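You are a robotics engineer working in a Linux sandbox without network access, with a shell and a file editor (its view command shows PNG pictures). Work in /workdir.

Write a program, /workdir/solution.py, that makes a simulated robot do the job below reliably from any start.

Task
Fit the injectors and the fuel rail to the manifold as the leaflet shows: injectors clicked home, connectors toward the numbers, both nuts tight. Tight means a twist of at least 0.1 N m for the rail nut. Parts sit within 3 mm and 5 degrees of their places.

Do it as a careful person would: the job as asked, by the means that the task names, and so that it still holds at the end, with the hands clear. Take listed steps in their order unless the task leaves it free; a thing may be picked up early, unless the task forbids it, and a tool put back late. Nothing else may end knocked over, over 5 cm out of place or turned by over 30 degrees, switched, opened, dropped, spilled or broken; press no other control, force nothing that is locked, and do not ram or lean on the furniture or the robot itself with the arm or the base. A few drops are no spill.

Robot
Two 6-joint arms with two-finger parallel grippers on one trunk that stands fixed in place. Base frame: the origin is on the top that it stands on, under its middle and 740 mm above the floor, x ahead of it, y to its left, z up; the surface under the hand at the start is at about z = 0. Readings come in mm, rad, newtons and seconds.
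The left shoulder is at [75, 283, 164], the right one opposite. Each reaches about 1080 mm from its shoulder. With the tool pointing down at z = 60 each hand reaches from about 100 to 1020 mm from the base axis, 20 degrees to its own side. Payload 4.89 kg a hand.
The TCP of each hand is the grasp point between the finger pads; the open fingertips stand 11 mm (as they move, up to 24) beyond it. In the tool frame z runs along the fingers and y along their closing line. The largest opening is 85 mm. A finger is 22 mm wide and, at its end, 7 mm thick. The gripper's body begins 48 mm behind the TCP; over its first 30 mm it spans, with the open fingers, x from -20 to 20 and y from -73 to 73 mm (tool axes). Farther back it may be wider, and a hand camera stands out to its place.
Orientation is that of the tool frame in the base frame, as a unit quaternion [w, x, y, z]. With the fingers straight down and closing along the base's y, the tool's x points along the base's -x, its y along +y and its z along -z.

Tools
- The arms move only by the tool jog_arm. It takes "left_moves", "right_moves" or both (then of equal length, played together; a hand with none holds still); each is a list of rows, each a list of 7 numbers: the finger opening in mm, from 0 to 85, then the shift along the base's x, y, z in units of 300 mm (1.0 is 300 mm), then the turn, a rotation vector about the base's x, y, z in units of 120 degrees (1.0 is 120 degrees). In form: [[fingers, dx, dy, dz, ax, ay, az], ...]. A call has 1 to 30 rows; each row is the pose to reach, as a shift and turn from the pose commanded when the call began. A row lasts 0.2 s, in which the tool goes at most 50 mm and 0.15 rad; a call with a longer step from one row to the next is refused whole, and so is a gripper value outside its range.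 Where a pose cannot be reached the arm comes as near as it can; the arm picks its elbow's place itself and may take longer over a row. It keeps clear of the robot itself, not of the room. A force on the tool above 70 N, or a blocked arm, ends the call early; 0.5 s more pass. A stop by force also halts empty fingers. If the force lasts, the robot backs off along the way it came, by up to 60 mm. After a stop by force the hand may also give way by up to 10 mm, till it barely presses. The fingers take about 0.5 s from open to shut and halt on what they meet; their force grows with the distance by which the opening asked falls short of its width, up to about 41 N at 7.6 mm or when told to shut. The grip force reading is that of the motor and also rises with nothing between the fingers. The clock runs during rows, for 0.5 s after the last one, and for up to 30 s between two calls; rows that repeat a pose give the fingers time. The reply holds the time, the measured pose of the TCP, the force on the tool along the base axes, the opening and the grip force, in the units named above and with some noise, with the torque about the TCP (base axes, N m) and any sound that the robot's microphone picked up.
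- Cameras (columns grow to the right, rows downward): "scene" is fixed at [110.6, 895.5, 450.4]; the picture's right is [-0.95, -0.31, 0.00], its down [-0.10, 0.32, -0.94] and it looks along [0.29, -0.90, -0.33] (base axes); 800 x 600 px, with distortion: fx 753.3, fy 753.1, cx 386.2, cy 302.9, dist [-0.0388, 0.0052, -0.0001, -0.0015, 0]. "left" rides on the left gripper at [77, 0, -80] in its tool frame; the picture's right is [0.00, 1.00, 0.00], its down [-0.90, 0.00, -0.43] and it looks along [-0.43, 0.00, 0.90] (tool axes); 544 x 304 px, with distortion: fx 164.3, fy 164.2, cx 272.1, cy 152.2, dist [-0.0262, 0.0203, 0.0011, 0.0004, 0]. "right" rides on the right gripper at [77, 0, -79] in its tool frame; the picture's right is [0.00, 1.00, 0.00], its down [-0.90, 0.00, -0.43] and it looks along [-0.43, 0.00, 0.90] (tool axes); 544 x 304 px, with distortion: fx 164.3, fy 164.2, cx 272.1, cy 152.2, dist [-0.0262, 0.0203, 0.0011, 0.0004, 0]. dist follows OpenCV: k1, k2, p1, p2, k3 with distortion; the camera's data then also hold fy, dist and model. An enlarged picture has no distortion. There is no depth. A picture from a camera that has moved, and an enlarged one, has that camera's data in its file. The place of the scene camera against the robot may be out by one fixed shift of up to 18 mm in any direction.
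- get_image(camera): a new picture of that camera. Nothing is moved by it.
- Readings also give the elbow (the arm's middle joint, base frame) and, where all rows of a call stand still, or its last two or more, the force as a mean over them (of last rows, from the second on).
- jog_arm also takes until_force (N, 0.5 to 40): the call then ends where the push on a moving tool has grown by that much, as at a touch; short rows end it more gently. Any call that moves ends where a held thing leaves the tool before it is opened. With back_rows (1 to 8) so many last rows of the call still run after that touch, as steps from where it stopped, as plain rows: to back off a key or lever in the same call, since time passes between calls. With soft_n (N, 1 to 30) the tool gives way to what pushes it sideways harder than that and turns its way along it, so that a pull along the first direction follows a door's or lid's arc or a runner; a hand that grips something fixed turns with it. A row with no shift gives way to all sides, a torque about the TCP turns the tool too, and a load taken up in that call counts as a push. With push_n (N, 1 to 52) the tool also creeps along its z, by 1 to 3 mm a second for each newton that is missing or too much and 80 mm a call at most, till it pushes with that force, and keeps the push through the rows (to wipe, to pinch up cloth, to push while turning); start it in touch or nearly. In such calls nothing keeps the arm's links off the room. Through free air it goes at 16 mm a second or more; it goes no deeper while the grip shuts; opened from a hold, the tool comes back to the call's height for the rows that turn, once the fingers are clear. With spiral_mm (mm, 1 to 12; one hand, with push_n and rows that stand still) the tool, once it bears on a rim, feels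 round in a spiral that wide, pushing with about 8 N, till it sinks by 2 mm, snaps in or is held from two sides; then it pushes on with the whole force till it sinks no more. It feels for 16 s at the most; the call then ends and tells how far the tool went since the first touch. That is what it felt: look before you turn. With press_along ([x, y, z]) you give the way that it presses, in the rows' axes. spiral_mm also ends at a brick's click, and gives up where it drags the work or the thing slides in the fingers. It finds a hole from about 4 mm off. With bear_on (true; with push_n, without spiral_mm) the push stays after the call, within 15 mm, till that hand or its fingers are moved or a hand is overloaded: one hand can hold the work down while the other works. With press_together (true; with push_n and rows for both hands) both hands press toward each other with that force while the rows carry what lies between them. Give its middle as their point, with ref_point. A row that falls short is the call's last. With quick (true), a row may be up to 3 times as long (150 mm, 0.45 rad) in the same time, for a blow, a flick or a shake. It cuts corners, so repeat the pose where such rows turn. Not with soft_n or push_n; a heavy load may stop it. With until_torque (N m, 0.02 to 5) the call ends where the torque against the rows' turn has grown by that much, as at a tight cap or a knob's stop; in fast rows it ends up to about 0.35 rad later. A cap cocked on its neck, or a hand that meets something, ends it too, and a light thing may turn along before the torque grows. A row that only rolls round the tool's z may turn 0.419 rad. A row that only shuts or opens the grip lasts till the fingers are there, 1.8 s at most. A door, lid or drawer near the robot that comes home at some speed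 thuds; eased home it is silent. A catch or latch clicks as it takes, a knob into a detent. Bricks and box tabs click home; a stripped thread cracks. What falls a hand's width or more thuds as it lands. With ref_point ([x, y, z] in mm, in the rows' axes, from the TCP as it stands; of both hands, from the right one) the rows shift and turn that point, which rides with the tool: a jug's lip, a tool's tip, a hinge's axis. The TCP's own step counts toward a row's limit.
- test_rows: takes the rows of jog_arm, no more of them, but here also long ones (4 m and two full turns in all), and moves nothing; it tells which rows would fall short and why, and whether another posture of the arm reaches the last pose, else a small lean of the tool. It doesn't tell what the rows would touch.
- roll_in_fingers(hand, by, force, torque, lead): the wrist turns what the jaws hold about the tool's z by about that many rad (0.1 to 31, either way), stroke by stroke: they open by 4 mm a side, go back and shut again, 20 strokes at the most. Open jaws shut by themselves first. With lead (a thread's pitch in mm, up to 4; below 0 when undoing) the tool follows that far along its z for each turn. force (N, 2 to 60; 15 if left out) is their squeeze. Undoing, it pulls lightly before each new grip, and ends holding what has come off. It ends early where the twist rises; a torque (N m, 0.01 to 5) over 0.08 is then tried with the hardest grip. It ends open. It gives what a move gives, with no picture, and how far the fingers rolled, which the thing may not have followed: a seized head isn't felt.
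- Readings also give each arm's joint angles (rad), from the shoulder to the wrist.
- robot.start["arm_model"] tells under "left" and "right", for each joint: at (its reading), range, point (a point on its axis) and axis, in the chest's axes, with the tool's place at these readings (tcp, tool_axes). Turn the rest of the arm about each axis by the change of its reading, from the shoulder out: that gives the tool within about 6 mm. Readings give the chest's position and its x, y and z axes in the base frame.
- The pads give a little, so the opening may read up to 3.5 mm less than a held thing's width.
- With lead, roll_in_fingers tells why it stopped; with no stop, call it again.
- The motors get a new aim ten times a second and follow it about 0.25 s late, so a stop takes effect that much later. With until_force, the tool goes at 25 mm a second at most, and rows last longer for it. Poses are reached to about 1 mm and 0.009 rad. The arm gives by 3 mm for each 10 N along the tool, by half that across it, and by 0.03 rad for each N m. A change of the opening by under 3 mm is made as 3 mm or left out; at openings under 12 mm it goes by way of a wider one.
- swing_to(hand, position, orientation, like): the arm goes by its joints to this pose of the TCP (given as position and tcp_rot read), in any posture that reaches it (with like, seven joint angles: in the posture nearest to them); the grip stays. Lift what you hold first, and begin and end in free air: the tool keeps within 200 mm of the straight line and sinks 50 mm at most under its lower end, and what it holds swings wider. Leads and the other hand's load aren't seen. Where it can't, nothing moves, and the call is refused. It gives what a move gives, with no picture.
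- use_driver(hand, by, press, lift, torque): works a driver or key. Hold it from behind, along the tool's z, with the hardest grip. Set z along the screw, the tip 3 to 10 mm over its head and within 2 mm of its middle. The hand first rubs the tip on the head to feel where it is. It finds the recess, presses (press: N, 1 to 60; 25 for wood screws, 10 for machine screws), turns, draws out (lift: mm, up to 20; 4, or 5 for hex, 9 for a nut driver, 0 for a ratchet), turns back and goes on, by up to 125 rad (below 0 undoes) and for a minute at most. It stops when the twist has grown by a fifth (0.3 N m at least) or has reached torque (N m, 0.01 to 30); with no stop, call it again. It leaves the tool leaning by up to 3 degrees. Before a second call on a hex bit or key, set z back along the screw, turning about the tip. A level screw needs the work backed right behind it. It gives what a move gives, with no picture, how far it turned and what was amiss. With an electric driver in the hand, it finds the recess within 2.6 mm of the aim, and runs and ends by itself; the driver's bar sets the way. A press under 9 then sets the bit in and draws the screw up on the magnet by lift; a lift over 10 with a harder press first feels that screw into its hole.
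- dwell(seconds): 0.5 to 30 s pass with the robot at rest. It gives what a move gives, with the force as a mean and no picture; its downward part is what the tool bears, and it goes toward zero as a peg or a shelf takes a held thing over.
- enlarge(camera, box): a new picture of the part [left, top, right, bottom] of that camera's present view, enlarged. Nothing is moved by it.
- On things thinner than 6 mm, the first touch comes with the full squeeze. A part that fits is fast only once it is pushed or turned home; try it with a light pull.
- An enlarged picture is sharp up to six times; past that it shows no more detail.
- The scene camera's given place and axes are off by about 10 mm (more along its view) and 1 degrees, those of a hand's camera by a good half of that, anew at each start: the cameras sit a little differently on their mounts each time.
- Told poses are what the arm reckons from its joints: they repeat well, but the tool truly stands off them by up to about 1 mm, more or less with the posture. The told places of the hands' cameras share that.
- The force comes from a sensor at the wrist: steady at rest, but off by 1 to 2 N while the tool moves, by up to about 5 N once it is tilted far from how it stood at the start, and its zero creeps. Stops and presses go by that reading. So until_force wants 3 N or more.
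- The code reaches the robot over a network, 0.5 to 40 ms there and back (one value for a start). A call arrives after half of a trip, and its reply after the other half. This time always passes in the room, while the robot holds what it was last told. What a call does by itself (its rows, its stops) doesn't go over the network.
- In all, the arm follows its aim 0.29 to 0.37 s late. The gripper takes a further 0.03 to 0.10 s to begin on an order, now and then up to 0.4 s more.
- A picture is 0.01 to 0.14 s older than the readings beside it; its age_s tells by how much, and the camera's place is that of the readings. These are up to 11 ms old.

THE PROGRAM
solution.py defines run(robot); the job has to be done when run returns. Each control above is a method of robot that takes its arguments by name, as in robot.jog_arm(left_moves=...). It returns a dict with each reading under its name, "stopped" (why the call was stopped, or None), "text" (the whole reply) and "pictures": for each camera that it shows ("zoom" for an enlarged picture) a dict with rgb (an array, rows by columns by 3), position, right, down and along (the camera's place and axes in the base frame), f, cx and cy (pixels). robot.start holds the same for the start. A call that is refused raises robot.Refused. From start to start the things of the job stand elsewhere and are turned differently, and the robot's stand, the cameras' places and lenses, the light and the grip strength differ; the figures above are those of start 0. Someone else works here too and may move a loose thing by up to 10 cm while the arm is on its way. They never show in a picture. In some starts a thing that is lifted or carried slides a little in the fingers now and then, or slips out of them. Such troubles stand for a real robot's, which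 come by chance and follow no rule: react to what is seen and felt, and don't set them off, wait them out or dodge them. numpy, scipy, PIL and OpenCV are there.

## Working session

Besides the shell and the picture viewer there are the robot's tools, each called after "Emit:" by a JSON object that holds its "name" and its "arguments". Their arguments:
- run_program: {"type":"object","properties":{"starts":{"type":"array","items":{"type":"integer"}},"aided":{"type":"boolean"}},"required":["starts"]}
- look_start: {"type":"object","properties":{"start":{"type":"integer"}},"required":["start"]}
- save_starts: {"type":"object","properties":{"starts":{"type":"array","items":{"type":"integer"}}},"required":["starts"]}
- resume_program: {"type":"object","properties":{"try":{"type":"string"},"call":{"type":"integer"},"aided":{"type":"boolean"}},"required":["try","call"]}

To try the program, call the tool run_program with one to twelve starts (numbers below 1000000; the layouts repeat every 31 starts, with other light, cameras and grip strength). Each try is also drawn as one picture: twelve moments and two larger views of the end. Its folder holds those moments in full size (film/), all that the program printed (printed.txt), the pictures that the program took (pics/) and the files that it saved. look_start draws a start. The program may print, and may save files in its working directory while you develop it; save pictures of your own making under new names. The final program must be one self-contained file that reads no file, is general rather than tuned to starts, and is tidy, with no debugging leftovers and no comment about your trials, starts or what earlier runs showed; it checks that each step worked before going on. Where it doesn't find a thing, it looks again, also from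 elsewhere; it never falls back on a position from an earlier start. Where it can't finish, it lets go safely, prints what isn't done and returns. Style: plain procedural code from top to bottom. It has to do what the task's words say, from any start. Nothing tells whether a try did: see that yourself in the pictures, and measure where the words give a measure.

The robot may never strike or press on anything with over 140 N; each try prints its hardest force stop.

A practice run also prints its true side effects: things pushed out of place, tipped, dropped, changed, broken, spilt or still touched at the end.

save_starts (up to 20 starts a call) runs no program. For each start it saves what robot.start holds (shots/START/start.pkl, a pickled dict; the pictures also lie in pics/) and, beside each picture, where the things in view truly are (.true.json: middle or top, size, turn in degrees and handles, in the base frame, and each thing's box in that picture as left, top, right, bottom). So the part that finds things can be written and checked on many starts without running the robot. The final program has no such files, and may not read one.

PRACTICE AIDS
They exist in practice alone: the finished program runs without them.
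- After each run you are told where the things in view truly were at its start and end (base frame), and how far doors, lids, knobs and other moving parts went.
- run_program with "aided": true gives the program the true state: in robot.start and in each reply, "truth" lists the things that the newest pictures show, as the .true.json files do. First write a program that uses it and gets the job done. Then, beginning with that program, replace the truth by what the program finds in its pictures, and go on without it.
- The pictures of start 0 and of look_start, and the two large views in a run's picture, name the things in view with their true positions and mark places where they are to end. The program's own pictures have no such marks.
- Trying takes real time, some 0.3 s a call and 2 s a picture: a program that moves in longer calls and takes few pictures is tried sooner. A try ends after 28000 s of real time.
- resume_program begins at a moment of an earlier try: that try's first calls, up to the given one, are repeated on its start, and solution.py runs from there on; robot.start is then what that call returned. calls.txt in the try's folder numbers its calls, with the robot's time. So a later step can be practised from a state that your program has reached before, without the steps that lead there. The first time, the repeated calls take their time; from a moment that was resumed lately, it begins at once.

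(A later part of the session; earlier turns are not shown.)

```bash
cd /workdir && cat src/30_arms.py src/40_look.py
```

```text
# ---------------------------------------------------------------- the arms and what is around them

HANDS = ("left", "right")
OTHER = {"left": "right", "right": "left"}
# The left arm is the mirror image of the right one.
MIRROR = {"left": np.array([1.0, -1.0, 1.0]), "right": np.ones(3)}
SHOULDER = np.array([60.0, -420.0, 164.0])
UPPER_ARM, FOREARM, SIDESTEP, WRIST, HAND = 425.0, 392.0, 134.0, 100.0, 242.0
LOWEST = np.array([-2.9, -1.6, 0.2, -1.1, 0.25, -2.99])
HIGHEST = np.array([2.9, 1.9, 2.82, 4.7, 2.89, 2.99])
DOWNWARD = np.diag([-1.0, 1.0, -1.0])
DOWN = np.array([0.0, 0.0, -1.0])
UP = -DOWN
GIVE = 0.3      # how far the arm gives along the tool, for each newton

reading = {}    # the robot's newest readings
aims = {}       # the pose that each hand was last told
openings = {}   # the opening that each hand was last told
world = {}      # name: (shape, pose) of everything that stands or lies on the table
held = {}       # hand: (shape, pose in the tool frame)


class Trouble(Exception):
    """A step did not work."""


def tool_pose(hand):
    w, x, y, z = reading[hand + "_tcp_rot"]
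    return pose(reading[hand + "_position"], Rotation.from_quat([x, y, z, w]).as_matrix())


def joints_of(hand):
    return np.delete(reading[hand + "_joint angles"], 2)


def width_of(hand):
    return int(np.clip(round(reading[hand + "_opening"]), 0, 85))


def forward(hand, joints):
    """For rows of joint angles: the tool poses, and the links as centres and radii of balls."""
    q = np.atleast_2d(joints).T
    ahead = np.stack([np.cos(q[0]), np.sin(q[0]), 0 * q[0]], 1)
    side = np.cross(UP, ahead)
    pitch = q[1] + q[2] - q[3]
    turn = Rotation.from_euler("ZYX", np.stack([q[0], pitch, np.pi / 2 - q[4]], 1))
    axes = (turn * Rotation.from_rotvec(np.outer(q[5], DOWN))).as_matrix() @ DOWNWARD
    link, tool_z = turn.apply([1, 0, 0]), axes[:, :, 2]
    hub = SHOULDER + 0 * ahead
    root = hub + 138 * side
    elbow = root + UPPER_ARM * (np.sin(q[1])[:, None] * ahead + np.outer(np.cos(q[1]), UP))
    wrist1 = elbow - 131 * side + FOREARM * (np.sin(q[1] + q[2])[:, None] * ahead + np.outer(np.cos(q[1] + q[2]), UP))
    wrist2 = wrist1 + 127 * side
    wrist3 = wrist2 + WRIST * link
    limbs = [(hub - 160 * UP, hub - 160 * UP, 77, 1), (hub - 110 * UP, hub + 15 * UP, 62, 5), (hub, root + 20 * side, 62, 5),
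             (root, elbow, 53, 13), (elbow + 20 * side, elbow - 125 * side, 61, 5), (elbow - 131 * side, wrist1, 43, 13),
             (wrist1 - 22 * side, wrist2, 44, 6), (wrist2 - 22 * link, wrist3, 44, 5),
             (wrist3 - 22 * tool_z, wrist3 + 50 * tool_z, 43, 3)]
    centres = np.concatenate([np.linspace(start, end, count, axis=1) for start, end, _, count in limbs], 1)
    tools = np.tile(np.eye(4), (len(ahead), 1, 1))
    tools[:, :3, :3] = axes * np.outer(MIRROR[hand], MIRROR[hand])
    tools[:, :3, 3] = (wrist3 + HAND * tool_z) * MIRROR[hand]
    return tools, centres * MIRROR[hand], np.repeat([limb[2] for limb in limbs], [limb[3] for limb in limbs])


# The balls of forward() by the part of the arm.
COLUMN, UPPER, LOWER, MOVING, WRISTS = slice(0, 6), slice(0, 24), slice(29, 44), slice(11, None), slice(42, None)


def solve(hand, tools):
    """Joint angles for tool poses, in the arm's present kind of posture; a row of nan where there are none."""
    tools = np.reshape(tools, (-1, 4, 4))
    axes = tools[:, :3, :3] * np.outer(MIRROR[hand], MIRROR[hand])
    wrist = tools[:, :3, 3] * MIRROR[hand] - HAND * axes[:, :, 2] - SHOULDER
    with np.errstate(invalid="ignore"):
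        reach = np.sqrt(wrist[:, 0] ** 2 + wrist[:, 1] ** 2 - SIDESTEP ** 2)
        swing = np.arctan2(wrist[:, 1], wrist[:, 0]) - np.arctan2(SIDESTEP, reach)
        rest = Rotation.from_rotvec(np.outer(np.nan_to_num(swing), DOWN)).as_matrix() @ axes @ DOWNWARD
        pitch = np.arctan2(rest[:, 0, 2], rest[:, 2, 2])
        ahead, up = reach - WRIST * np.cos(pitch), wrist[:, 2] + WRIST * np.sin(pitch)
        elbow = np.arccos((ahead ** 2 + up ** 2 - UPPER_ARM ** 2 - FOREARM ** 2) / (2 * UPPER_ARM * FOREARM))
        lean = np.arctan2(ahead, up) - np.arctan2(FOREARM * np.sin(elbow), UPPER_ARM + FOREARM * np.cos(elbow))
        joints = np.stack([swing, lean, elbow, lean + elbow - pitch, np.arccos(-rest[:, 1, 2].clip(-1, 1)),
                           -np.arctan2(rest[:, 1, 0], rest[:, 1, 1])], 1)
        joints = (joints - LOWEST) % (2 * np.pi) + LOWEST
        joints[~(joints <= HIGHEST).all(1)] = np.nan
    return joints


def ball_gaps(points, radii, centres, sizes):
    """For each row of points, its least distance from a row of balls."""
    squares = (points ** 2).sum(-1)[:, :, None] + (centres ** 2).sum(-1)[:, None] - 2 * points @ np.swapaxes(centres, 1, 2)
    return (np.sqrt(np.maximum(squares, 0)) - np.reshape(radii, (-1, 1)) - sizes).min((1, 2))


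def clearance(hand, joints, opening, skip=(), other=None, loads=None):
    """For rows of joint angles, the least room between the arm with its load and everything else.

    other gives the joints and the opening of the other arm, loads what the hands hold; both as now if left out.
    """
    loads = held if loads is None else loads
    tools, centres, radii = forward(hand, joints)
    local = gripper_cloud(opening)
    margins = np.clip(-local[:, 2] / 20, 0, 5)
    if hand in loads:
        carried = place(loads[hand][1], cloud(loads[hand][0]))
        local, margins = np.vstack([local, carried]), np.append(margins, np.zeros(len(carried)))
    tips = local @ np.swapaxes(tools[:, :3, :3], 1, 2) + tools[:, None, :3, 3]
    points = np.concatenate([centres[:, MOVING], tips], 1)
    sizes = np.append(radii[MOVING] + 4, margins)
    other_joints, other_opening = other or (joints_of(OTHER[hand]), width_of(OTHER[hand]))
    other_tools, other_centres, _ = forward(OTHER[hand], other_joints)
    things = [thing for name, thing in world.items() if name not in skip]
    things.append((gripper_shape(other_opening), other_tools[0]))
    if OTHER[hand] in loads:
        things.append((loads[OTHER[hand]][0], other_tools[0] @ loads[OTHER[hand]][1]))
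    room = [(points[..., 2] - sizes).min(1), (840 - abs(points[..., 1]) - sizes).min(1),
            (points[..., 0] + 450 - sizes).min(1)]
    room += [(distance_to(shape, frame, points, sizes + 20) - sizes).min(1) for shape, frame in things]
    room += [ball_gaps(points, sizes, other_centres, radii) - 5,
             ball_gaps(tips, margins, centres[:, UPPER], radii[UPPER]) - 5,
             ball_gaps(tips, margins, centres[:, LOWER], radii[LOWER]),
             ball_gaps(centres[:, WRISTS], radii[WRISTS], centres[:, UPPER], radii[UPPER]) - 5]
    return np.minimum(np.min(room, 0), 20.0)


def between(hand, start, end, step=18.0):
    """Joint angles from start to end, so that no part of the arm goes much over a step at a time."""
    rough = np.linspace(start, end, 6)
    tools, centres, _ = forward(hand, rough)
    spots = np.concatenate([centres, tools[:, None, :3, 3]], 1)
    spin = abs(end[5] - start[5]) * (170 if hand in held and held[hand][0] is RAIL else 100)
    length = np.linalg.norm(np.diff(spots, axis=0), axis=2).max(1).sum() + spin
    return np.linspace(start, end, int(length / step) + 2)


def route(hand, goal, opening):
    """A clear way through joint space from where the arm is, as a list of corners; None if there is none."""
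    start = joints_of(hand)
    ends = np.array([start, goal])
    end_spots = forward(hand, ends)[0][:, :3, 3]
    end_room = clearance(hand, ends, opening)

    def is_clear(a, b):
        way = between(hand, a, b)
        for part in (way[2::5], np.delete(way, np.s_[2::5], 0)):
            if len(part):
                away = np.linalg.norm(forward(hand, part)[0][:, None, :3, 3] - end_spots, axis=2)
                need = np.minimum((end_room - 1.5 + 0.15 * away).min(1), 15)
                if (clearance(hand, part, opening) < need).any():
                    return False
        return True

    if is_clear(start, goal):
        return [start, goal]
    chance = np.random.default_rng(0)
    trees = [[[start]], [[goal]]]
    for attempt in range(160):
        own, far = trees[attempt % 2], trees[1 - attempt % 2]
        if attempt < 8:
            branch = own[-1]
            corner = solve(hand, shifted(forward(hand, branch[-1])[0][0], UP * 70))[0]
        else:
            branch = own[chance.integers(len(own))]
            corner = branch[-1] + (far[0][0] - branch[-1]) * chance.uniform(0, 0.7, 6) + chance.normal(0, 0.1 + attempt / 400, 6)
            corner = corner.clip(LOWEST, HIGHEST)
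        if np.isnan(corner).any() or clearance(hand, corner, opening)[0] < 15 or not is_clear(branch[-1], corner):
            continue
        own.append(branch + [corner])
        for meeting in sorted(far, key=lambda way: np.linalg.norm(way[-1] - corner))[:3]:
            if is_clear(corner, meeting[-1]):
                way = own[-1] + meeting[::-1]
                return way if attempt % 2 == 0 else way[::-1]
    return None


# ---------------------------------------------------------------- moving


def note(reply):
    reading.update({key: value for key, value in reply.items() if key != "pictures"})
    return reply


def jog(robot, hand, poses, opening=None, **options):
    """One call through these tool poses; the opening stays as it was told unless one is given."""
    if opening is not None:
        openings[hand] = opening
    rows = [[float(value) for value in (openings[hand], *(goal[:3, 3] - aims[hand][:3, 3]) / 300,
                                        *turn_between(aims[hand], goal) / np.radians(120))] for goal in poses]
    reply = note(robot.jog_arm(**{hand + "_moves": rows}, **options))
    reached = tool_pose(hand)
    far, turned = gap(reached, poses[-1])
    if "push_n" in options:
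        aims[hand] = reached @ pose((0, 0, GIVE * options["push_n"] + 2))
    elif reply["stopped"] or far > 2 or turned > 0.025:
        aims[hand] = reached
    else:
        aims[hand] = blend(poses[-1], reached, 0.2)
    return reply


def blend(start, end, share):
    return pose(start[:3, 3] + share * (end[:3, 3] - start[:3, 3]),
                pose(turn=share * turn_between(start, end))[:3, :3] @ start[:3, :3])


def line(start, end, step=20.0):
    far, turned = gap(start, end)
    count = int(max(far / step, turned / 0.1)) + 1
    return [blend(start, end, (k + 1) / count) for k in range(count)]


def follow(robot, hand, poses, opening=None, **options):
    """Goes through poses in as many calls as they need; raises Trouble where the hand doesn't get there."""
    while poses:
        count = 1
        while count < min(len(poses), 30) and gap(aims[hand], poses[count])[1] < 2.5:
            count += 1
        reply = jog(robot, hand, poses[:count], opening, **options)
        if not reply["stopped"] and 2 < gap(tool_pose(hand), poses[count - 1])[0] < 20:
            reply = jog(robot, hand, line(aims[hand], poses[count - 1]), opening, **options)
        far, turned = gap(tool_pose(hand), poses[count - 1])
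        if reply["stopped"] or far > 5 or turned > 0.05:
            raise Trouble(f"the {hand} hand stopped short: {reply['stopped']}")
        poses = poses[count:]


def straight(robot, hand, goal, opening=None, step=20.0, **options):
    follow(robot, hand, line(aims[hand], goal, step), opening, **options)


def travel(robot, hand, goal, opening=None):
    """Takes the hand to a pose by a clear way."""
    joints = solve(hand, goal)[0]
    if opening is not None and hand not in held:
        width = max(opening, width_of(hand))
    else:
        width = width_of(hand)
    corners = None if np.isnan(joints).any() else route(hand, joints, int(width))
    if corners is None:
        raise Trouble(f"no clear way for the {hand} arm")
    way = np.concatenate([between(hand, a, b, 6.0) for a, b in zip(corners, corners[1:])])
    tools = forward(hand, way)[0]
    tools[0], tools[-1] = aims[hand], goal
    poses, last = [], 0
    for k in range(1, len(way)):
        far, turned = gap(tools[last], tools[k])
        if k - 1 > last and (far > 46 or turned > 0.14 or abs(way[k] - way[last]).max() > 0.2):
            last = k - 1
            poses.append(tools[last])
    follow(robot, hand, poses + [goal, goal], opening)


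def set_fingers(robot, hand, opening):
    return jog(robot, hand, [aims[hand]] * 2, opening)


def parked(hand, swing=-0.7):
    """A compact posture above the table's side."""
    return np.array([swing, -0.35, 1.5, 1.15, np.pi / 2, 0.0])


def park(robot, hand, swing=-0.7):
    joints = parked(hand, swing)
    if abs(joints_of(hand) - joints).max() > 0.05:
        travel(robot, hand, forward(hand, joints)[0][0])


# ---------------------------------------------------------------- looking

lenses = {}     # hand: a whole view of its camera, with the camera's told place in the tool frame
manifolds = {}  # hand: the manifold's pose as that arm reckons it
# The ray of the hand camera that looks are aimed along passes well clear of the fingers.
SIGHT = pose(turn=(0, -0.17, 0))


def camera_at(hand, tools):
    return tools @ lenses[hand]["in tool"] @ mounts[hand]


def corners(shape, frame, margin=0.0):
    """Points that enclose a shape with a margin."""
    points = np.concatenate([part["points"] for part in shape])
    points = points[ConvexHull(points).vertices]
    return (place(frame, points)[:, None] + margin * np.vstack([np.eye(3), -np.eye(3)])).reshape(-1, 3)


def cover_of(skip, **postures):
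    """Both arms, in these postures or as they stand, and all things but those named in skip."""
    things, balls = [thing for name, thing in world.items() if name not in skip and name != "unknown"], []
    for hand in HANDS:
        tools, centres, radii = forward(hand, postures.get(hand, joints_of(hand)))
        things.append((gripper_shape(width_of(hand)), tools[0] if hand in postures else tool_pose(hand)))
        balls.append(centres[0])
    return things, np.vstack(balls), np.tile(radii, 2)


def snap(robot, hand, points, skip=()):
    """An enlarged picture of these points from where the hand is. Things named in skip hide nothing."""
    size = lenses[hand]["size"]
    pixels = project(lenses[hand], points, camera_at(hand, tool_pose(hand))).clip(0, size)
    low, high = pixels.min(0), pixels.max(0)
    half = size / 2 * np.clip(((high - low) / size).max(), 1 / 6, 1)
    middle = np.clip((low + high) / 2, half, size - half)
    reply = robot.enlarge(camera=hand, box=[float(value) for value in (*(middle - half), *(middle + half))])
    return make_view(reply["pictures"]["zoom"], hand, cover_of(skip))


def slant(toward, angle):
    """A direction that leans from straight down by an angle, toward a heading."""
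    return np.array([np.sin(angle) * np.cos(toward), np.sin(angle) * np.sin(toward), -np.cos(angle)])


def ring(angle, count=8):
    return [slant(2 * np.pi * k / count, angle) for k in range(count)]


def vantages(hand, points, distance, directions, skip=(), yaws=np.arange(12) * np.pi / 6, prefer=1.5):
    """Tool poses that see the points along one of the directions: the handy ones with a free view first.

    prefer tells how much the first direction is preferred.
    """
    middle = (points.min(0) + points.max(0)) / 2
    camera = camera_at(hand, np.eye(4))[:3, 3]
    tools, costs = [], []
    for direction in directions:
        lean = np.cross(DOWN, direction)
        lean = pose(turn=unit(lean) * np.arccos(np.clip(DOWN @ direction, -1, 1)))
        for yaw in yaws:
            axes = (lean @ level(0, 0, yaw) @ pose(turn=DOWNWARD) @ inverse(SIGHT))[:3, :3]
            tools.append(pose(middle - direction * distance - axes @ camera, axes))
            costs.append(prefer * np.linalg.norm(direction - directions[0]))
    tools, joints = np.array(tools), solve(hand, tools)
    costs = np.array(costs) + 0.5 * np.linalg.norm((joints - joints_of(hand)) * (1.5, 1, 1, 0.7, 0.7, 0.5), axis=1)
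    usable = np.flatnonzero(~np.isnan(costs))
    usable = usable[np.argsort(costs[usable])][:48]
    if len(usable):
        usable = usable[clearance(hand, joints[usable], max(width_of(hand), 60)) >= 15]
    spots = points[:: max(1, len(points) // 24)]
    for k in usable:
        blocked = hidden(cover_of(skip, **{hand: joints[k]}), camera_at(hand, tools[k])[:3, 3], spots, 0.0)
        across = place(inverse(tools[k] @ pose(camera) @ SIGHT), spots)
        costs[k] += 5 * np.mean(blocked | (abs(across[:, 0] / across[:, 2]) > 0.5))
    return [tools[k] for k in usable[np.argsort(costs[usable])]]


def look(robot, hand, points, distance, directions, margin=0.0, skip=(), **choice):
    """Goes where the points are seen well and takes their picture."""
    for tool in vantages(hand, points, distance, directions, skip, **choice)[:4]:
        try:
            travel(robot, hand, tool, None if hand in held else 60)
        except Trouble:
            continue
        return snap(robot, hand, (points[:, None] + margin * np.vstack([np.eye(3), -np.eye(3)])).reshape(-1, 3), skip)
    raise Trouble(f"the {hand} hand finds no place to look from")


# ---------------------------------------------------------------- finding things

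TABLE = ((-50.0, 800.0), (-720.0, 720.0))
CELL = 3.0
GRID = [np.arange(low - 60, high + 60, CELL) for low, high in TABLE]
ROUGH = np.array([30, 30, 30, 0.02, 0.02, 0.5])


def plan_view(views, height):
    """The edges of the views, merged into one map of the table at this height."""
    grid = np.stack([*np.meshgrid(*GRID, indexing="ij"), np.full((len(GRID[0]), len(GRID[1])), height)], -1)
    total, count = 0, 0
    for view in views:
        pixels, coarse = project(view, grid).astype(np.float32), grid[::4, ::4]
        seen = visible(view, coarse.reshape(-1, 3)).reshape(coarse.shape[:2]).astype(np.float32)
        seen = cv2.resize(seen, grid.shape[1::-1]) * in_picture(view, pixels)
        field = edge_field(cv2.remap(view["maps"]["any"], pixels, None, cv2.INTER_LINEAR, borderMode=cv2.BORDER_REPLICATE), 1.0)
        total, count = total + (1j * field[..., 1] - field[..., 0]) * seen, count + seen
    return total / np.maximum(count, 1)


def search(shape, views, heights, yaws, spread=ON_TABLE):
    """Finds a shape anywhere on the table by its level edges at these heights; gives its pose and the share seen."""
    size = [fft.next_fast_len(len(axis)) for axis in GRID]
    above = dict(views[0], told=pose((0, 0, 9000), np.diag([1, -1, -1])) @ inverse(mounts[views[0]["hand"]]),
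                 f=9000.0, centre=np.full(2, 500), size=np.full(2, 1000), cover=NO_COVER)
    points, _, normals, _ = outline(shape, np.eye(4), above, CELL)
    layers = []
    for height in heights:
        own = abs(points[:, 2] - height) < 5
        layers.append((fft.fft2(plan_view(views, height), size).astype(np.complex64),
                       points[own, :2] @ (1, 1j), (normals[own] @ (1, -1j)) ** 2))
    peaks = []
    for yaw in yaws:
        total = 0
        for spectrum, spots, ways in layers:
            stencil, spots = np.zeros(size, np.complex64), spots * np.exp(1j * yaw) / CELL
            stencil[spots.real.round().astype(int), spots.imag.round().astype(int)] = ways * np.exp(2j * yaw)
            total = total + spectrum * fft.fft2(stencil).conj()
        score = fft.ifft2(total).real[:len(GRID[0]), :len(GRID[1])]
        for _ in range(3):
            row, column = np.unravel_index(score.argmax(), score.shape)
            peaks.append((score[row, column], level(GRID[0][row], GRID[1][column], yaw)))
            score[max(row - 12, 0):row + 13, max(column - 12, 0):column + 13] = 0
    guesses, fits = [], []
    for _, guess in sorted(peaks, key=lambda peak: -peak[0]):
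        if len(guesses) == 7 or any((np.array(gap(guess, other)) < (36, 0.2)).all() for other in guesses):
            continue
        guesses.append(guess)
        showing = [view for view in views if visible(view, corners(shape, guess, 3)).any()]
        if showing:
            frame, share = fit(shape, guess, showing, spread, (5, 4, 3, 2))
            fits.append((share * sum(len(outline(shape, frame, view)[0]) for view in showing), share, frame))
    _, share, frame = max(fits, key=lambda found: found[0], default=(0, 0.0, np.eye(4)))
    return flatten(frame), share


def flatten(frame):
    return level(frame[0, 3], frame[1, 3], heading(frame))


def patch(x, y, half_x, half_y):
    return np.array([(x + dx, y + dy, 0.0) for dx in np.linspace(-half_x, half_x, 4) for dy in np.linspace(-half_y, half_y, 5)])


def calibrate(robot, hand):
    """Finds how the hand's camera sits on its mount, and the manifold's pose, from several sides of the manifold."""
    manifold = world["manifold"][1]
    outward = np.pi / 2 if hand == "left" else -np.pi / 2
    views, seen = [], []
    for yaw, toward, angle, distance in ((0, 0, 0, 330), (0, 0, 0.45, 260), (0.8, outward + np.pi, 0.3, 300),
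                                         (1.55, np.pi, 0.2, 330), (-0.8, np.pi, 0.35, 300), (-1.55, outward + np.pi, 0.3, 330)):
        directions = [slant(toward, angle), slant(toward, angle / 2)] + ring(0.3)
        view = look(robot, hand, corners(MANIFOLD, manifold), distance, directions, 15, ("manifold",),
                    yaws=heading(manifold) + yaw + np.array([0, 0.2, -0.2]))
        turns = (0,) if views else np.radians([-3, -1.5, 0, 1.5, 3])
        guesses = [slide(MANIFOLD, shifted(manifold, UP * rise), view, 28, turns) for rise in ((0,) if views else (-14, 0, 14))]
        found, share = max((fit(MANIFOLD, guess, [view], ROUGH) for guess in guesses), key=lambda result: result[1])
        if share < 0.4:
            continue
        views.append(view)
        seen.append(place(inverse(camera_of(view)) @ found, corners(MANIFOLD[:1], np.eye(4))))

        def misses(values):
            mount, frame = pose(values[:3], values[3:6]), level(*values[6:])
            return np.concatenate([values[:6] / MOUNT_SPREAD] + [
                (place(one["told"] @ mount, points) - corners(MANIFOLD[:1], frame)).ravel() / 4 for one, points in zip(views, seen)])

        values = least_squares(misses, [0, 0, 0, 0, 0, 0, *manifold[:2, 3], heading(manifold)]).x
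        mounts[hand], manifold = pose(values[:3], values[3:6]), level(*values[6:])
    if len(views) < 4:
        raise Trouble("the manifold isn't seen well enough")
    manifold, _ = fit(MANIFOLD, manifold, views, ON_TABLE, (4, 3, 2, 2), with_mount=True)
    manifolds[hand] = flatten(manifold)
    world["manifold"] = (MANIFOLD, manifolds[hand])


def find_manifold(robot):
    for hand, y in (("left", 100), ("right", -100), ("left", 300), ("right", -300)):
        park(robot, OTHER[hand])
        view = look(robot, hand, patch(350, y, 170, 400), 520, [DOWN] + ring(0.25))
        found, share = search(MANIFOLD, [view], (8, 52, 68), np.radians(np.arange(0, 360, 4)), ROUGH)
        if share > 0.4:
            world["manifold"] = (MANIFOLD, found)
            return
    raise Trouble("the manifold isn't found")


def find_leaflet(robot):
    """The leaflet stands beyond the manifold and faces the robot. Gives the view that shows it."""
    for hand, y in (("left", 120), ("right", -50), ("left", 300)):
        park(robot, OTHER[hand])
        view = look(robot, hand, patch(600, y, 120, 420), 560, [slant(0, 0.3)] + ring(0.4))
        found, share = search(LEAFLET, [view], range(9, 170, 20), np.radians(np.arange(-45, 46, 2)), ROUGH)
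        if share > 0.6 and found[0, 3] < TABLE[0][1] - 120:
            world["leaflet"] = (LEAFLET, found)
            world.pop("unknown", None)
            return view
    raise Trouble("the leaflet isn't found")


def wake(robot):
    """Takes the first readings and lifts both hands above everything."""
    note(robot.start)
    world.update(mast=(MAST, np.eye(4)), unknown=([box((300, 900), TABLE[1], (0, 280))], np.eye(4)))
    for hand in HANDS:
        aims[hand], openings[hand] = tool_pose(hand), 85
        lenses[hand] = make_view(robot.start["pictures"][hand], hand, NO_COVER)
        lenses[hand]["in tool"] = inverse(tool_pose(hand)) @ lenses[hand]["told"]
    for hand in HANDS:
        if aims[hand][2, 3] < 350:
            straight(robot, hand, shifted(aims[hand], UP * (350 - aims[hand][2, 3])), step=40)
```

```bash
cd /workdir && cat src/45_parts.py src/50_picking.py src/55_injectors.py
```

```text
# ---------------------------------------------------------------- the loose parts

LYING = np.array([level(0, 0, yaw) @ ALONG_X @ level(0, 0, roll) @ pose((0, 0, -7))
                  for yaw in np.arange(24) * np.pi / 12 for roll in (-1.45, 1.45, -2.5, 2.5)])
ORANGE_AT = [(x, 0, z) for x in (-6, 0, 6) for z in (-1, 6, 13)] + [(x, 0, x / 2.7 + z) for x in (14, 20) for z in (-1.5, 1.5, 4.5)]
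BARE_AT = [(0, 0, -10), (0, 0, -16), (0, 0, 27), (-15, 0, 2), (-15, 0, 12), (15, 0, -7), (14, 0, 21), (30, 0, 12)]
GREEN_AT = [(0, 0, -31), (0, 0, 31)]
NEARLY = np.array([4, 4, 4, 0.15, 0.15, 0.2])
serials = itertools.count()


def on_table(view, points):
    """Which points lie over the table and aren't hidden in the view."""
    inside = ((points[:, :2] > np.array(TABLE)[:, 0]) & (points[:, :2] < np.array(TABLE)[:, 1])).all(1)
    return inside & visible(view, points)


def pixels_per_mm(view, point):
    return view["f"] / place(inverse(camera_of(view)), point)[2]


def orange_match(view, frame):
    """The overlap of an injector's orange parts with the orange patches that they touch in a view."""
    drawn = np.zeros(view["size"][::-1], np.uint8)
    for part in INJECTOR:
        if part["cue"] == "orange":
            pixels = project(view, place(frame, part["points"])).clip(-1e4, 1e4).round().astype(np.int32)
            cv2.fillConvexPoly(drawn, cv2.convexHull(pixels), 1)
    _, labels = cv2.connectedComponents((view["maps"]["orange"][..., 0] > 0.5).astype(np.uint8))
    patches = np.isin(labels, labels[(drawn > 0) & (labels > 0)])
    return (patches & drawn).sum() / max((patches | drawn).sum(), 1)


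def best_injector(guesses, views, spread):
    """Fits an injector from each guess; gives the best pose and the share of its outline that is seen."""
    scale = max(pixels_per_mm(view, guesses[0][:3, 3]) for view in views)
    reaches = np.maximum(np.array([3, 2, 1.2, 0.7, 0.5]) * scale, 2).round()
    fits = [fit(INJECTOR, guess, views, spread, reaches) for guess in guesses]
    return max(fits, key=lambda found: found[1] + 3 * np.mean([orange_match(view, found[0]) for view in views]))


def spot_injectors(view):
    """The poses of the injectors that lie in a view."""
    orange, found = view["maps"]["orange"][..., 0], []
    spots = on_level(view, np.argwhere(cv2.erode(orange, np.ones((3, 3))) > 0.6)[:, ::-1], 13)
    spots = spots[np.unique((spots / 2.5).round(), axis=0, return_index=True)[1]]
    spots = spots[on_table(view, spots)]
    if not len(spots):
        return found
    green = cv2.dilate(view["maps"]["green"], np.ones((2 * int(2.5 * pixels_per_mm(view, spots.mean(0))) + 1,) * 2))
    scores = sum(weight * sample(view, layer, spots[:, None, None] + np.array([place(lying, at) for lying in LYING])).mean(2)
                 for weight, layer, at in ((1, orange, ORANGE_AT), (-0.7, orange, BARE_AT), (0.4, green, GREEN_AT)))
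    while scores.max() > 0.62:
        centre = spots[scores.max(1).argmax()]
        near = np.flatnonzero(np.linalg.norm(spots - centre, axis=1) < 10)
        ways = np.argsort(-scores[near].max(0))[:4]
        guesses = [shifted(LYING[way], spots[near[scores[near, way].argmax()]]) for way in ways]
        frame, share = best_injector(guesses, [view], NEARLY)
        if share > 0.5:
            found.append(frame)
            scores[distance_to(INJECTOR, frame, spots) < 4] = 0
        scores[near] = 0
    return found


def spot_nuts(view):
    """The places of the small brass things in a view."""
    brass = (view["maps"]["brass"][..., 0] > 0.75) & (cv2.dilate(view["maps"]["orange"], np.ones((5, 5))) < 0.8)
    count, labels = cv2.connectedComponents(cv2.morphologyEx(brass.astype(np.uint8), cv2.MORPH_CLOSE, np.ones((5, 5))))
    found = []
    for label in range(1, count):
        spots = on_level(view, np.argwhere(labels == label)[:, ::-1], NUT_TOP / 2)
        (x, y), radius = cv2.minEnclosingCircle(spots[:, :2].astype(np.float32))
        middle = np.array([[x, y, NUT_TOP / 2]])
        if 5 < radius < 16 and len(spots) > 40 * pixels_per_mm(view, middle[0]) ** 2 and on_table(view, middle)[0]:
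            others = [thing for thing in world.values() if any(thing[0] is shape for shape in (RAIL, RACK, INJECTOR))]
            if not hidden((others, *NO_COVER[1:]), camera_of(view)[:3, 3], middle, 4.0)[0]:
                found.append(level(x, y, 0))
    return found


def loose(kind=""):
    return [name for name in world if name.startswith("loose " + kind)]


def middle_of(shape, frame):
    return place(frame, (0, 0, 7))


def register(views):
    """Enters the injectors and nuts of the views that aren't known yet."""
    for kind, shape, spot in (("injector", INJECTOR, spot_injectors), ("nut", NUT, spot_nuts)):
        found = [(len(outline(shape, frame, view)[0]), frame) for view in views for frame in spot(view)]
        for _, frame in sorted(found, key=lambda sighting: -sighting[0]):
            if all(np.linalg.norm(middle_of(shape, frame) - middle_of(*world[name])) > 17 for name in loose(kind)):
                world[f"loose {kind} {next(serials)}"] = (shape, frame)


def survey(robot, swing, directions):
    """Looks over the table, each hand over the far side, and enters what it sees."""
    views = []
    for hand, x, y in (("left", 170, -380), ("left", 490, -380), ("left", 490, -60), ("left", 190, -120),
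                       ("right", 190, 150), ("right", 470, 200), ("right", 440, 480), ("right", 150, 440)):
        park(robot, OTHER[hand], swing)
        try:
            views.append(look(robot, hand, patch(x, y, 200, 220), 480, directions, skip=loose()))
        except Trouble:
            continue
    for name, shape, height, turn in (("loose rail", RAIL, RAIL_TOP, 360), ("rack", RACK, 24, 90)):
        if views and name not in world:
            frame, share = search(shape, views, (height,), np.radians(np.arange(0, turn, 3)))
            if share > 0.6:
                world[name] = (shape, frame)
    register(views)
# ---------------------------------------------------------------- picking up

SWINGS = (-0.7, -1.5, 0.1, -2.2)


def backed(tool, by):
    return tool @ pose((0, 0, -by))


def grips_at(frame, spot, cost, closings, leans, width, play, depths):
    """Grips from above on a point of a part: cost, tool pose, opening and the width to be held.

    The fingers open by one of the plays more than the width, and their tips go past the point by one of the
    depths; the first of each is the best.
    """
    grips = []
    for closing, (roll, tilt) in itertools.product(closings, leans):
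        across = frame[:3, :3] @ closing
        along = unit(DOWN - across * (DOWN @ across))
        tool = pose(place(frame, spot), np.stack([np.cross(across, along), across, along], 1))
        tool = tool @ pose(turn=(roll, 0, 0)) @ pose(turn=(0, tilt, 0))
        for (rank, more), depth in itertools.product(enumerate(play), depths):
            grip = backed(tool, fingertip(width) - depth)
            if place(grip, gripper_cloud(width + more))[:, 2].min() > 1.2:
                grips.append((cost + rank + 4 * abs(roll) + 3 * abs(tilt) + (depths[0] - depth) ** 2 / 10, grip, width + more, width))
    return grips


def grips_for(shape, frame):
    tilts = (0, -0.25, 0.25, -0.5, 0.5)
    if shape is RAIL:
        sides, leans = np.array([(1, 0, 0), (-1, 0, 0)]), [(0, tilt) for tilt in tilts]
        return [grip for y in (0, -12, 12) for grip in grips_at(frame, (0, y, 24), abs(y) / 8, sides, leans, 18, (22, 10), (13, 9))]
    if shape is NUT:
        flats = [level(0, 0, np.pi / 6 + k * np.pi / 3)[:3, 0] for k in range(6)]
        return grips_at(frame, (0, 0, 8), 0, flats, [(0, tilt) for tilt in tilts], 13, (15, 8), (4, 2, 0))
    # The sleeve is the best place on an injector, as it leaves the body free for the other hand.
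    across = unit(frame[:3, :3].T @ np.cross(frame[:3, 2], UP))
    leans = list(itertools.product((0, -0.18, 0.18, -0.35, 0.35), tilts))
    return [grip for z, cost, width in ((-17, 0, 19), (-23, 1, 19), (-33, 6, 13), (32, 8, 13), (38, 10, 13))
            for grip in grips_at(frame, (0, 0, z), cost, (across, -across), leans, width, (13, 6), (7.5, 5.5, 3.5, 2))]


def choose_grip(name, hands=HANDS, swings=SWINGS):
    """The best grip on a part that has room: its cost, its hand, how the other arm is parked, and the grip; or None."""
    options = []
    near = [thing for thing in world.values() if distance_to(*thing, world[name][1][None, :3, 3], 150)[0] < 150]
    grips = grips_for(*world[name])
    for hand in hands:
        ways = solve(hand, [backed(grip[1], by) for grip in grips for by in (0, 4, 12, 25, 50)]).reshape(-1, 5, 6)
        for grip, way in zip(grips, ways):
            if not np.isnan(way).any():
                cost = (grip[0] + 0.3 * abs(way[0, 5]) + 0.15 * abs(way[0, 5] - joints_of(hand)[5])
                        + abs(grip[1][1, 3] - SHOULDER[1] * MIRROR[hand][1]) / 1000)
                options.append((cost, hand, way, grip))
    best = None
    for cost, hand, way, grip in sorted(options, key=lambda option: option[0]):
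        if best and cost >= best[0]:
            break
        fingers = place(grip[1], gripper_cloud(grip[2]))
        if any(distance_to(*thing, fingers, 5).min() < 0.7 for thing in near):
            continue
        for swing in swings:
            room = clearance(hand, way, grip[2], other=None if swing is None else (parked(OTHER[hand], swing), 60))
            if room.min() > 0.7 and room[-1] > 6:
                cost += max(0, 4.5 - room[1:].min())
                if not best or cost < best[0]:
                    best = (cost, hand, swing, grip)
                break
    return best


def close_on(robot, hand, width):
    """Shuts the fingers; tells whether they hold something of about this width."""
    jog(robot, hand, [aims[hand]] * 3, 0)
    return holds(hand, width)


def holds(hand, width):
    return width - 4.5 < reading[hand + "_opening"] < width + 2


def best_nut(frame, views, spread):
    """Fits a nut at several turns about its axis; gives the best pose and the share of its outline that is seen."""
    scale = max(pixels_per_mm(view, frame[:3, 3]) for view in views)
    reaches = np.maximum(np.array([2.5, 1.5, 1, 0.6, 0.5]) * scale, 2).round()
    return max((fit(NUT, frame @ level(0, 0, turn), views, spread, reaches) for turn in np.radians([0, -15, 15, 30])),
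               key=lambda found: found[1])


def sight(shape, frame, view):
    """The pose of the part that lies about there in a view; None if there is none."""
    if shape is RAIL:
        found, share = search(RAIL, [view], (RAIL_TOP,), np.radians(np.arange(0, 360, 3)))
        seen = [found] if share > 0.55 else []
    elif shape is NUT:
        fits = [best_nut(spot, [view], ON_TABLE) for spot in spot_nuts(view)]
        seen = [found for found, share in fits if share > 0.4]
    else:
        seen = spot_injectors(view)
    return min((found for found in seen if gap(found, frame)[0] < 25), key=lambda found: gap(found, frame)[0], default=None)


def refine(shape, frame, views):
    if shape is RAIL:
        return fit(RAIL, frame, views, ON_TABLE, (8, 5, 3, 2))
    return best_nut(frame, views, ON_TABLE) if shape is NUT else best_injector([frame], views, FREE / 3)


def look_around(robot, hand, frame):
    """Enters what lies near a place."""
    view = look(robot, hand, patch(*frame[:2, 3], 150, 150), 400, [DOWN] + ring(0.3) + ring(0.6), skip=loose())
    register([view])


def inspect(robot, name):
    """Measures a loose part from two sides; gives the views. A part that isn't there any more is forgotten."""
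    shape, frame = world[name]
    choice = choose_grip(name)
    hand, swing = choice[1:3] if choice else ("right" if frame[1, 3] > 0 else "left", -1.5)
    park(robot, OTHER[hand], swing)
    distance = 320 if shape is RAIL else 200
    views = [look(robot, hand, corners(shape, frame), distance, [DOWN] + ring(0.25) + ring(0.5), 25, [name])]
    found = sight(shape, frame, views[0])
    if found is None:
        del world[name]
        look_around(robot, hand, frame)
        raise Trouble(f"the {name} isn't where it was")
    world[name] = (shape, found)
    first = unit(found[:3, 3] - camera_of(views[0])[:3, 3])
    directions = [direction for direction in ring(0.55, 12) + ring(0.3) if direction @ first < 0.92]
    views.append(look(robot, hand, corners(shape, found), distance, directions, 12, [name], prefer=0))
    world[name] = (shape, confirm(shape, found, views))
    return views


def confirm(shape, frame, views):
    """The part's pose from all these views, if the newest shows it where the others did."""
    found, share = refine(shape, frame, views)
    newest = fit(shape, found, views[-1:], FREE / 100, [max(2, round(0.6 * pixels_per_mm(views[-1], found[:3, 3])))])[1]
    log('confirm', six(found), round(share, 2), round(newest, 2), six(inverse(frame) @ found))
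    if min(share, newest) < 0.4:
        raise Trouble("the part has moved")
    return found


def pick(robot, name):
    """Picks up a loose part; gives the hand that holds it."""
    views, shape = inspect(robot, name), world[name][0]
    choice = choose_grip(name)
    if choice is None:
        raise Trouble(f"there is no room to grip the {name}")
    _, hand, swing, grip = choice
    park(robot, OTHER[hand], swing)
    travel(robot, hand, backed(grip[1], 50), 50)
    views.append(snap(robot, hand, corners(*world[name], 8), [name]))
    world[name] = (shape, confirm(*world[name], views))
    choice = choose_grip(name, [hand], [None])
    if choice is None:
        raise Trouble(f"there is no room to grip the {name}")
    _, tool, opening, width = choice[3]
    log('grip', hand, swing, round(choice[0], 1), six(inverse(world[name][1]) @ tool), opening)
    travel(robot, hand, backed(tool, 50), opening)
    straight(robot, hand, backed(tool, 22))
    straight(robot, hand, tool, step=5, until_force=8)
    if not close_on(robot, hand, width):
        raise Trouble(f"the {name} isn't gripped")
    held[hand] = (shape, inverse(tool_pose(hand)) @ world.pop(name)[1])
    straight(robot, hand, backed(tool, 50), step=10)
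    return hand


def load_of(hand):
    return tool_pose(hand) @ held[hand][1]


def carry_to(robot, hand, goal, **options):
    """Takes the held part straight to a pose."""
    straight(robot, hand, goal @ inverse(held[hand][1]), **options)


def feel_to(robot, hand, goal, force):
    """Takes the held part slowly toward a pose until it touches."""
    return jog(robot, hand, line(aims[hand], goal @ inverse(held[hand][1]), 3), until_force=force)


def let_go(robot, hand, name, rise=50):
    """Opens the fingers and draws back; the part is entered under this name."""
    world[name] = (held[hand][0], load_of(hand))
    del held[hand]
    set_fingers(robot, hand, max(width_of(hand) + 16, 32))
    straight(robot, hand, backed(tool_pose(hand), rise), step=30)


def put_down(robot, hand, kind):
    """Lays the held part on a free place of the table."""
    shape, in_hand = held[hand]
    frame = pose(turn=DOWNWARD) @ in_hand
    axis = frame[:3, 2]
    upright = np.sign(axis[2]) * UP if abs(axis[2]) > 0.7 else unit(axis * (1, 1, 0))
    frame = pose(turn=unit(np.cross(axis, upright)) * np.arccos(np.clip(axis @ upright, -1, 1))) @ pose(turn=frame[:3, :3])
    points = np.vstack([place(frame, cloud(shape)), place(frame @ inverse(in_hand), gripper_cloud(width_of(hand)))])
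    frame[2, 3] = -points[:, 2].min()
    goals = np.array([level(x, y, yaw) @ frame for x, y, yaw in
                      itertools.product(range(150, 600, 40), range(-460, 461, 40), np.arange(8) * np.pi / 4)])
    joints = solve(hand, shifted(goals, UP * 40) @ inverse(in_hand))
    costs = np.linalg.norm(joints - joints_of(hand), axis=1) + abs(goals[:, 1, 3]) / 500
    body = place(inverse(frame), points[points[:, 2] < points[:, 2].min() + 40][::5])
    for k in np.argsort(costs)[:np.isfinite(costs).sum()]:
        if (all(distance_to(*thing, place(goals[k], body)).min() > 40 for thing in world.values())
                and clearance(hand, joints[k], width_of(hand))[0] >= 18):
            travel(robot, hand, shifted(goals[k], UP * 40) @ inverse(in_hand))
            carry_to(robot, hand, shifted(goals[k], UP * 15))
            feel_to(robot, hand, shifted(goals[k], DOWN * 6), 5)
            name = f"loose {kind} {next(serials)}"
            let_go(robot, hand, name)
            return name
    raise Trouble("there is no free place on the table")
# ---------------------------------------------------------------- the injectors

# The tool in the injector's frame when it holds the body from the inlet's end.
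END_GRIP = pose((0, 0, 23.5), np.diag([1.0, -1.0, -1.0]))
SEAT_HEIGHT = 72.0


def seat_of(hand, y):
    return manifolds[hand] @ level(0, y, np.pi, SEAT_HEIGHT)


def meeting(giver):
    """Tool poses of the giver and the taker at which both have room to pass the held injector on."""
    taker, side = OTHER[giver], -MIRROR[giver][1]
    frames = []
    spots = itertools.product((230, 330), (0, -80, 80), (200, 290))
    for spot, toward, angle, spin in itertools.product(spots, (0, -0.5, 0.5), (0.8, 0.5, 1.1), range(12)):
        lean = unit(np.cross(DOWN, slant(side * np.pi / 2 + toward, angle))) * angle
        frames.append(pose(spot, lean) @ level(0, 0, spin * np.pi / 6))
    frames = np.array(frames)
    gives, takes = frames @ inverse(held[giver][1]), frames @ END_GRIP
    give_joints, take_joints, wait_joints = solve(giver, gives), solve(taker, takes), solve(taker, takes @ pose((0, 0, -70)))
    costs = (np.linalg.norm(give_joints - joints_of(giver), axis=1) + np.linalg.norm(take_joints - parked(taker, 0.2), axis=1)
             + frames[:, 2, 3] / 200 + 0 * wait_joints.sum(1))
    for joints in (give_joints, take_joints):
        costs += 4 * np.clip(0.35 - np.minimum(joints - LOWEST, HIGHEST - joints), 0, 1).sum(1)
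    for k in np.argsort(costs)[:min(60, np.isfinite(costs).sum())]:
        if (clearance(giver, give_joints[k], 19, other=(wait_joints[k], 60))[0] > 15
                and clearance(taker, wait_joints[k], 60, other=(give_joints[k], 19))[0] > 15
                and clearance(taker, take_joints[k], 32, other=(give_joints[k], 19), loads={})[0] > 0):
            return gives[k], takes[k]
    raise Trouble("the hands find no place to meet")


def measure_injector(hand, views):
    """Finds how the injector lies in the hand."""
    frame, share = best_injector([load_of(hand) @ level(0, 0, spin) for spin in (0, -0.4, 0.4)], views, FREE / 4)
    log('measured', six(inverse(load_of(hand)) @ frame), round(share, 2), [round(orange_match(view, frame), 2) for view in views])
    held[hand] = (INJECTOR, inverse(tool_pose(hand)) @ frame)
    return frame


def hand_over(robot, giver):
    """Passes the injector to the other hand, which takes it from the inlet's end."""
    taker = OTHER[giver]
    give, take = meeting(giver)
    travel(robot, giver, give)
    travel(robot, taker, backed(take, 70), 60)
    points = corners(INJECTOR, load_of(giver), 10)
    frame = measure_injector(giver, [snap(robot, hand, points) for hand in HANDS])
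    take = frame @ END_GRIP
    log('room', clearance(taker, solve(taker, take), 32, loads={}))
    straight(robot, taker, backed(take, 45), 32)
    straight(robot, taker, take, step=5, until_force=8)
    if not close_on(robot, taker, 20):
        raise Trouble("the other hand doesn't get hold of the injector")
    log('both', reading[taker + '_ft_force'], reading[giver + '_ft_force'], reading[taker + '_opening'], reading[giver + '_opening'])
    set_fingers(robot, giver, 30)
    del held[giver]
    held[taker] = (INJECTOR, inverse(tool_pose(taker)) @ frame)
    straight(robot, giver, backed(aims[giver], 70), step=12)
    return taker


def clicked(reply):
    return any(line.startswith("heard") and ("snap" in line or "click" in line) for line in reply["text"].splitlines())


def press(robot, hand, forces):
    """Pushes harder and harder until something clicks; tells whether it did."""
    return any(clicked(jog(robot, hand, [aims[hand]] * 6, push_n=force, soft_n=3)) for force in forces)


def seat_injector(robot, hand, number):
    other, seat = OTHER[hand], seat_of(hand, BORES[number])
    park(robot, other)
    travel(robot, hand, shifted(seat, UP * 45) @ inverse(held[hand][1]))
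    points = corners(INJECTOR, load_of(hand), 4)
    directions = [slant(-MIRROR[hand][1] * toward, angle) for angle in (1.0, 0.8) for toward in (1.0, 0.7, 1.3, 0.4)]
    measure_injector(hand, [look(robot, other, points, 220, directions, 5), snap(robot, hand, points)])
    carry_to(robot, hand, shifted(seat, UP * 26))
    reply = feel_to(robot, hand, shifted(seat, UP * -6), 8)
    log('touch', six(inverse(seat) @ load_of(hand)))
    home = clicked(reply) or press(robot, hand, (18, 28, 40, 50))
    log('pressed', home, six(inverse(seat) @ load_of(hand)))
    name = f"injector {number + 1}"
    let_go(robot, hand, name)
    points = corners(INJECTOR, seat, 4)
    frame, share = best_injector([seat], [snap(robot, side, points, [name]) for side in HANDS], FREE / 4)
    log('seated', six(inverse(seat) @ frame), round(share, 2), tr('inj'))
    world[name] = (INJECTOR, frame)
```

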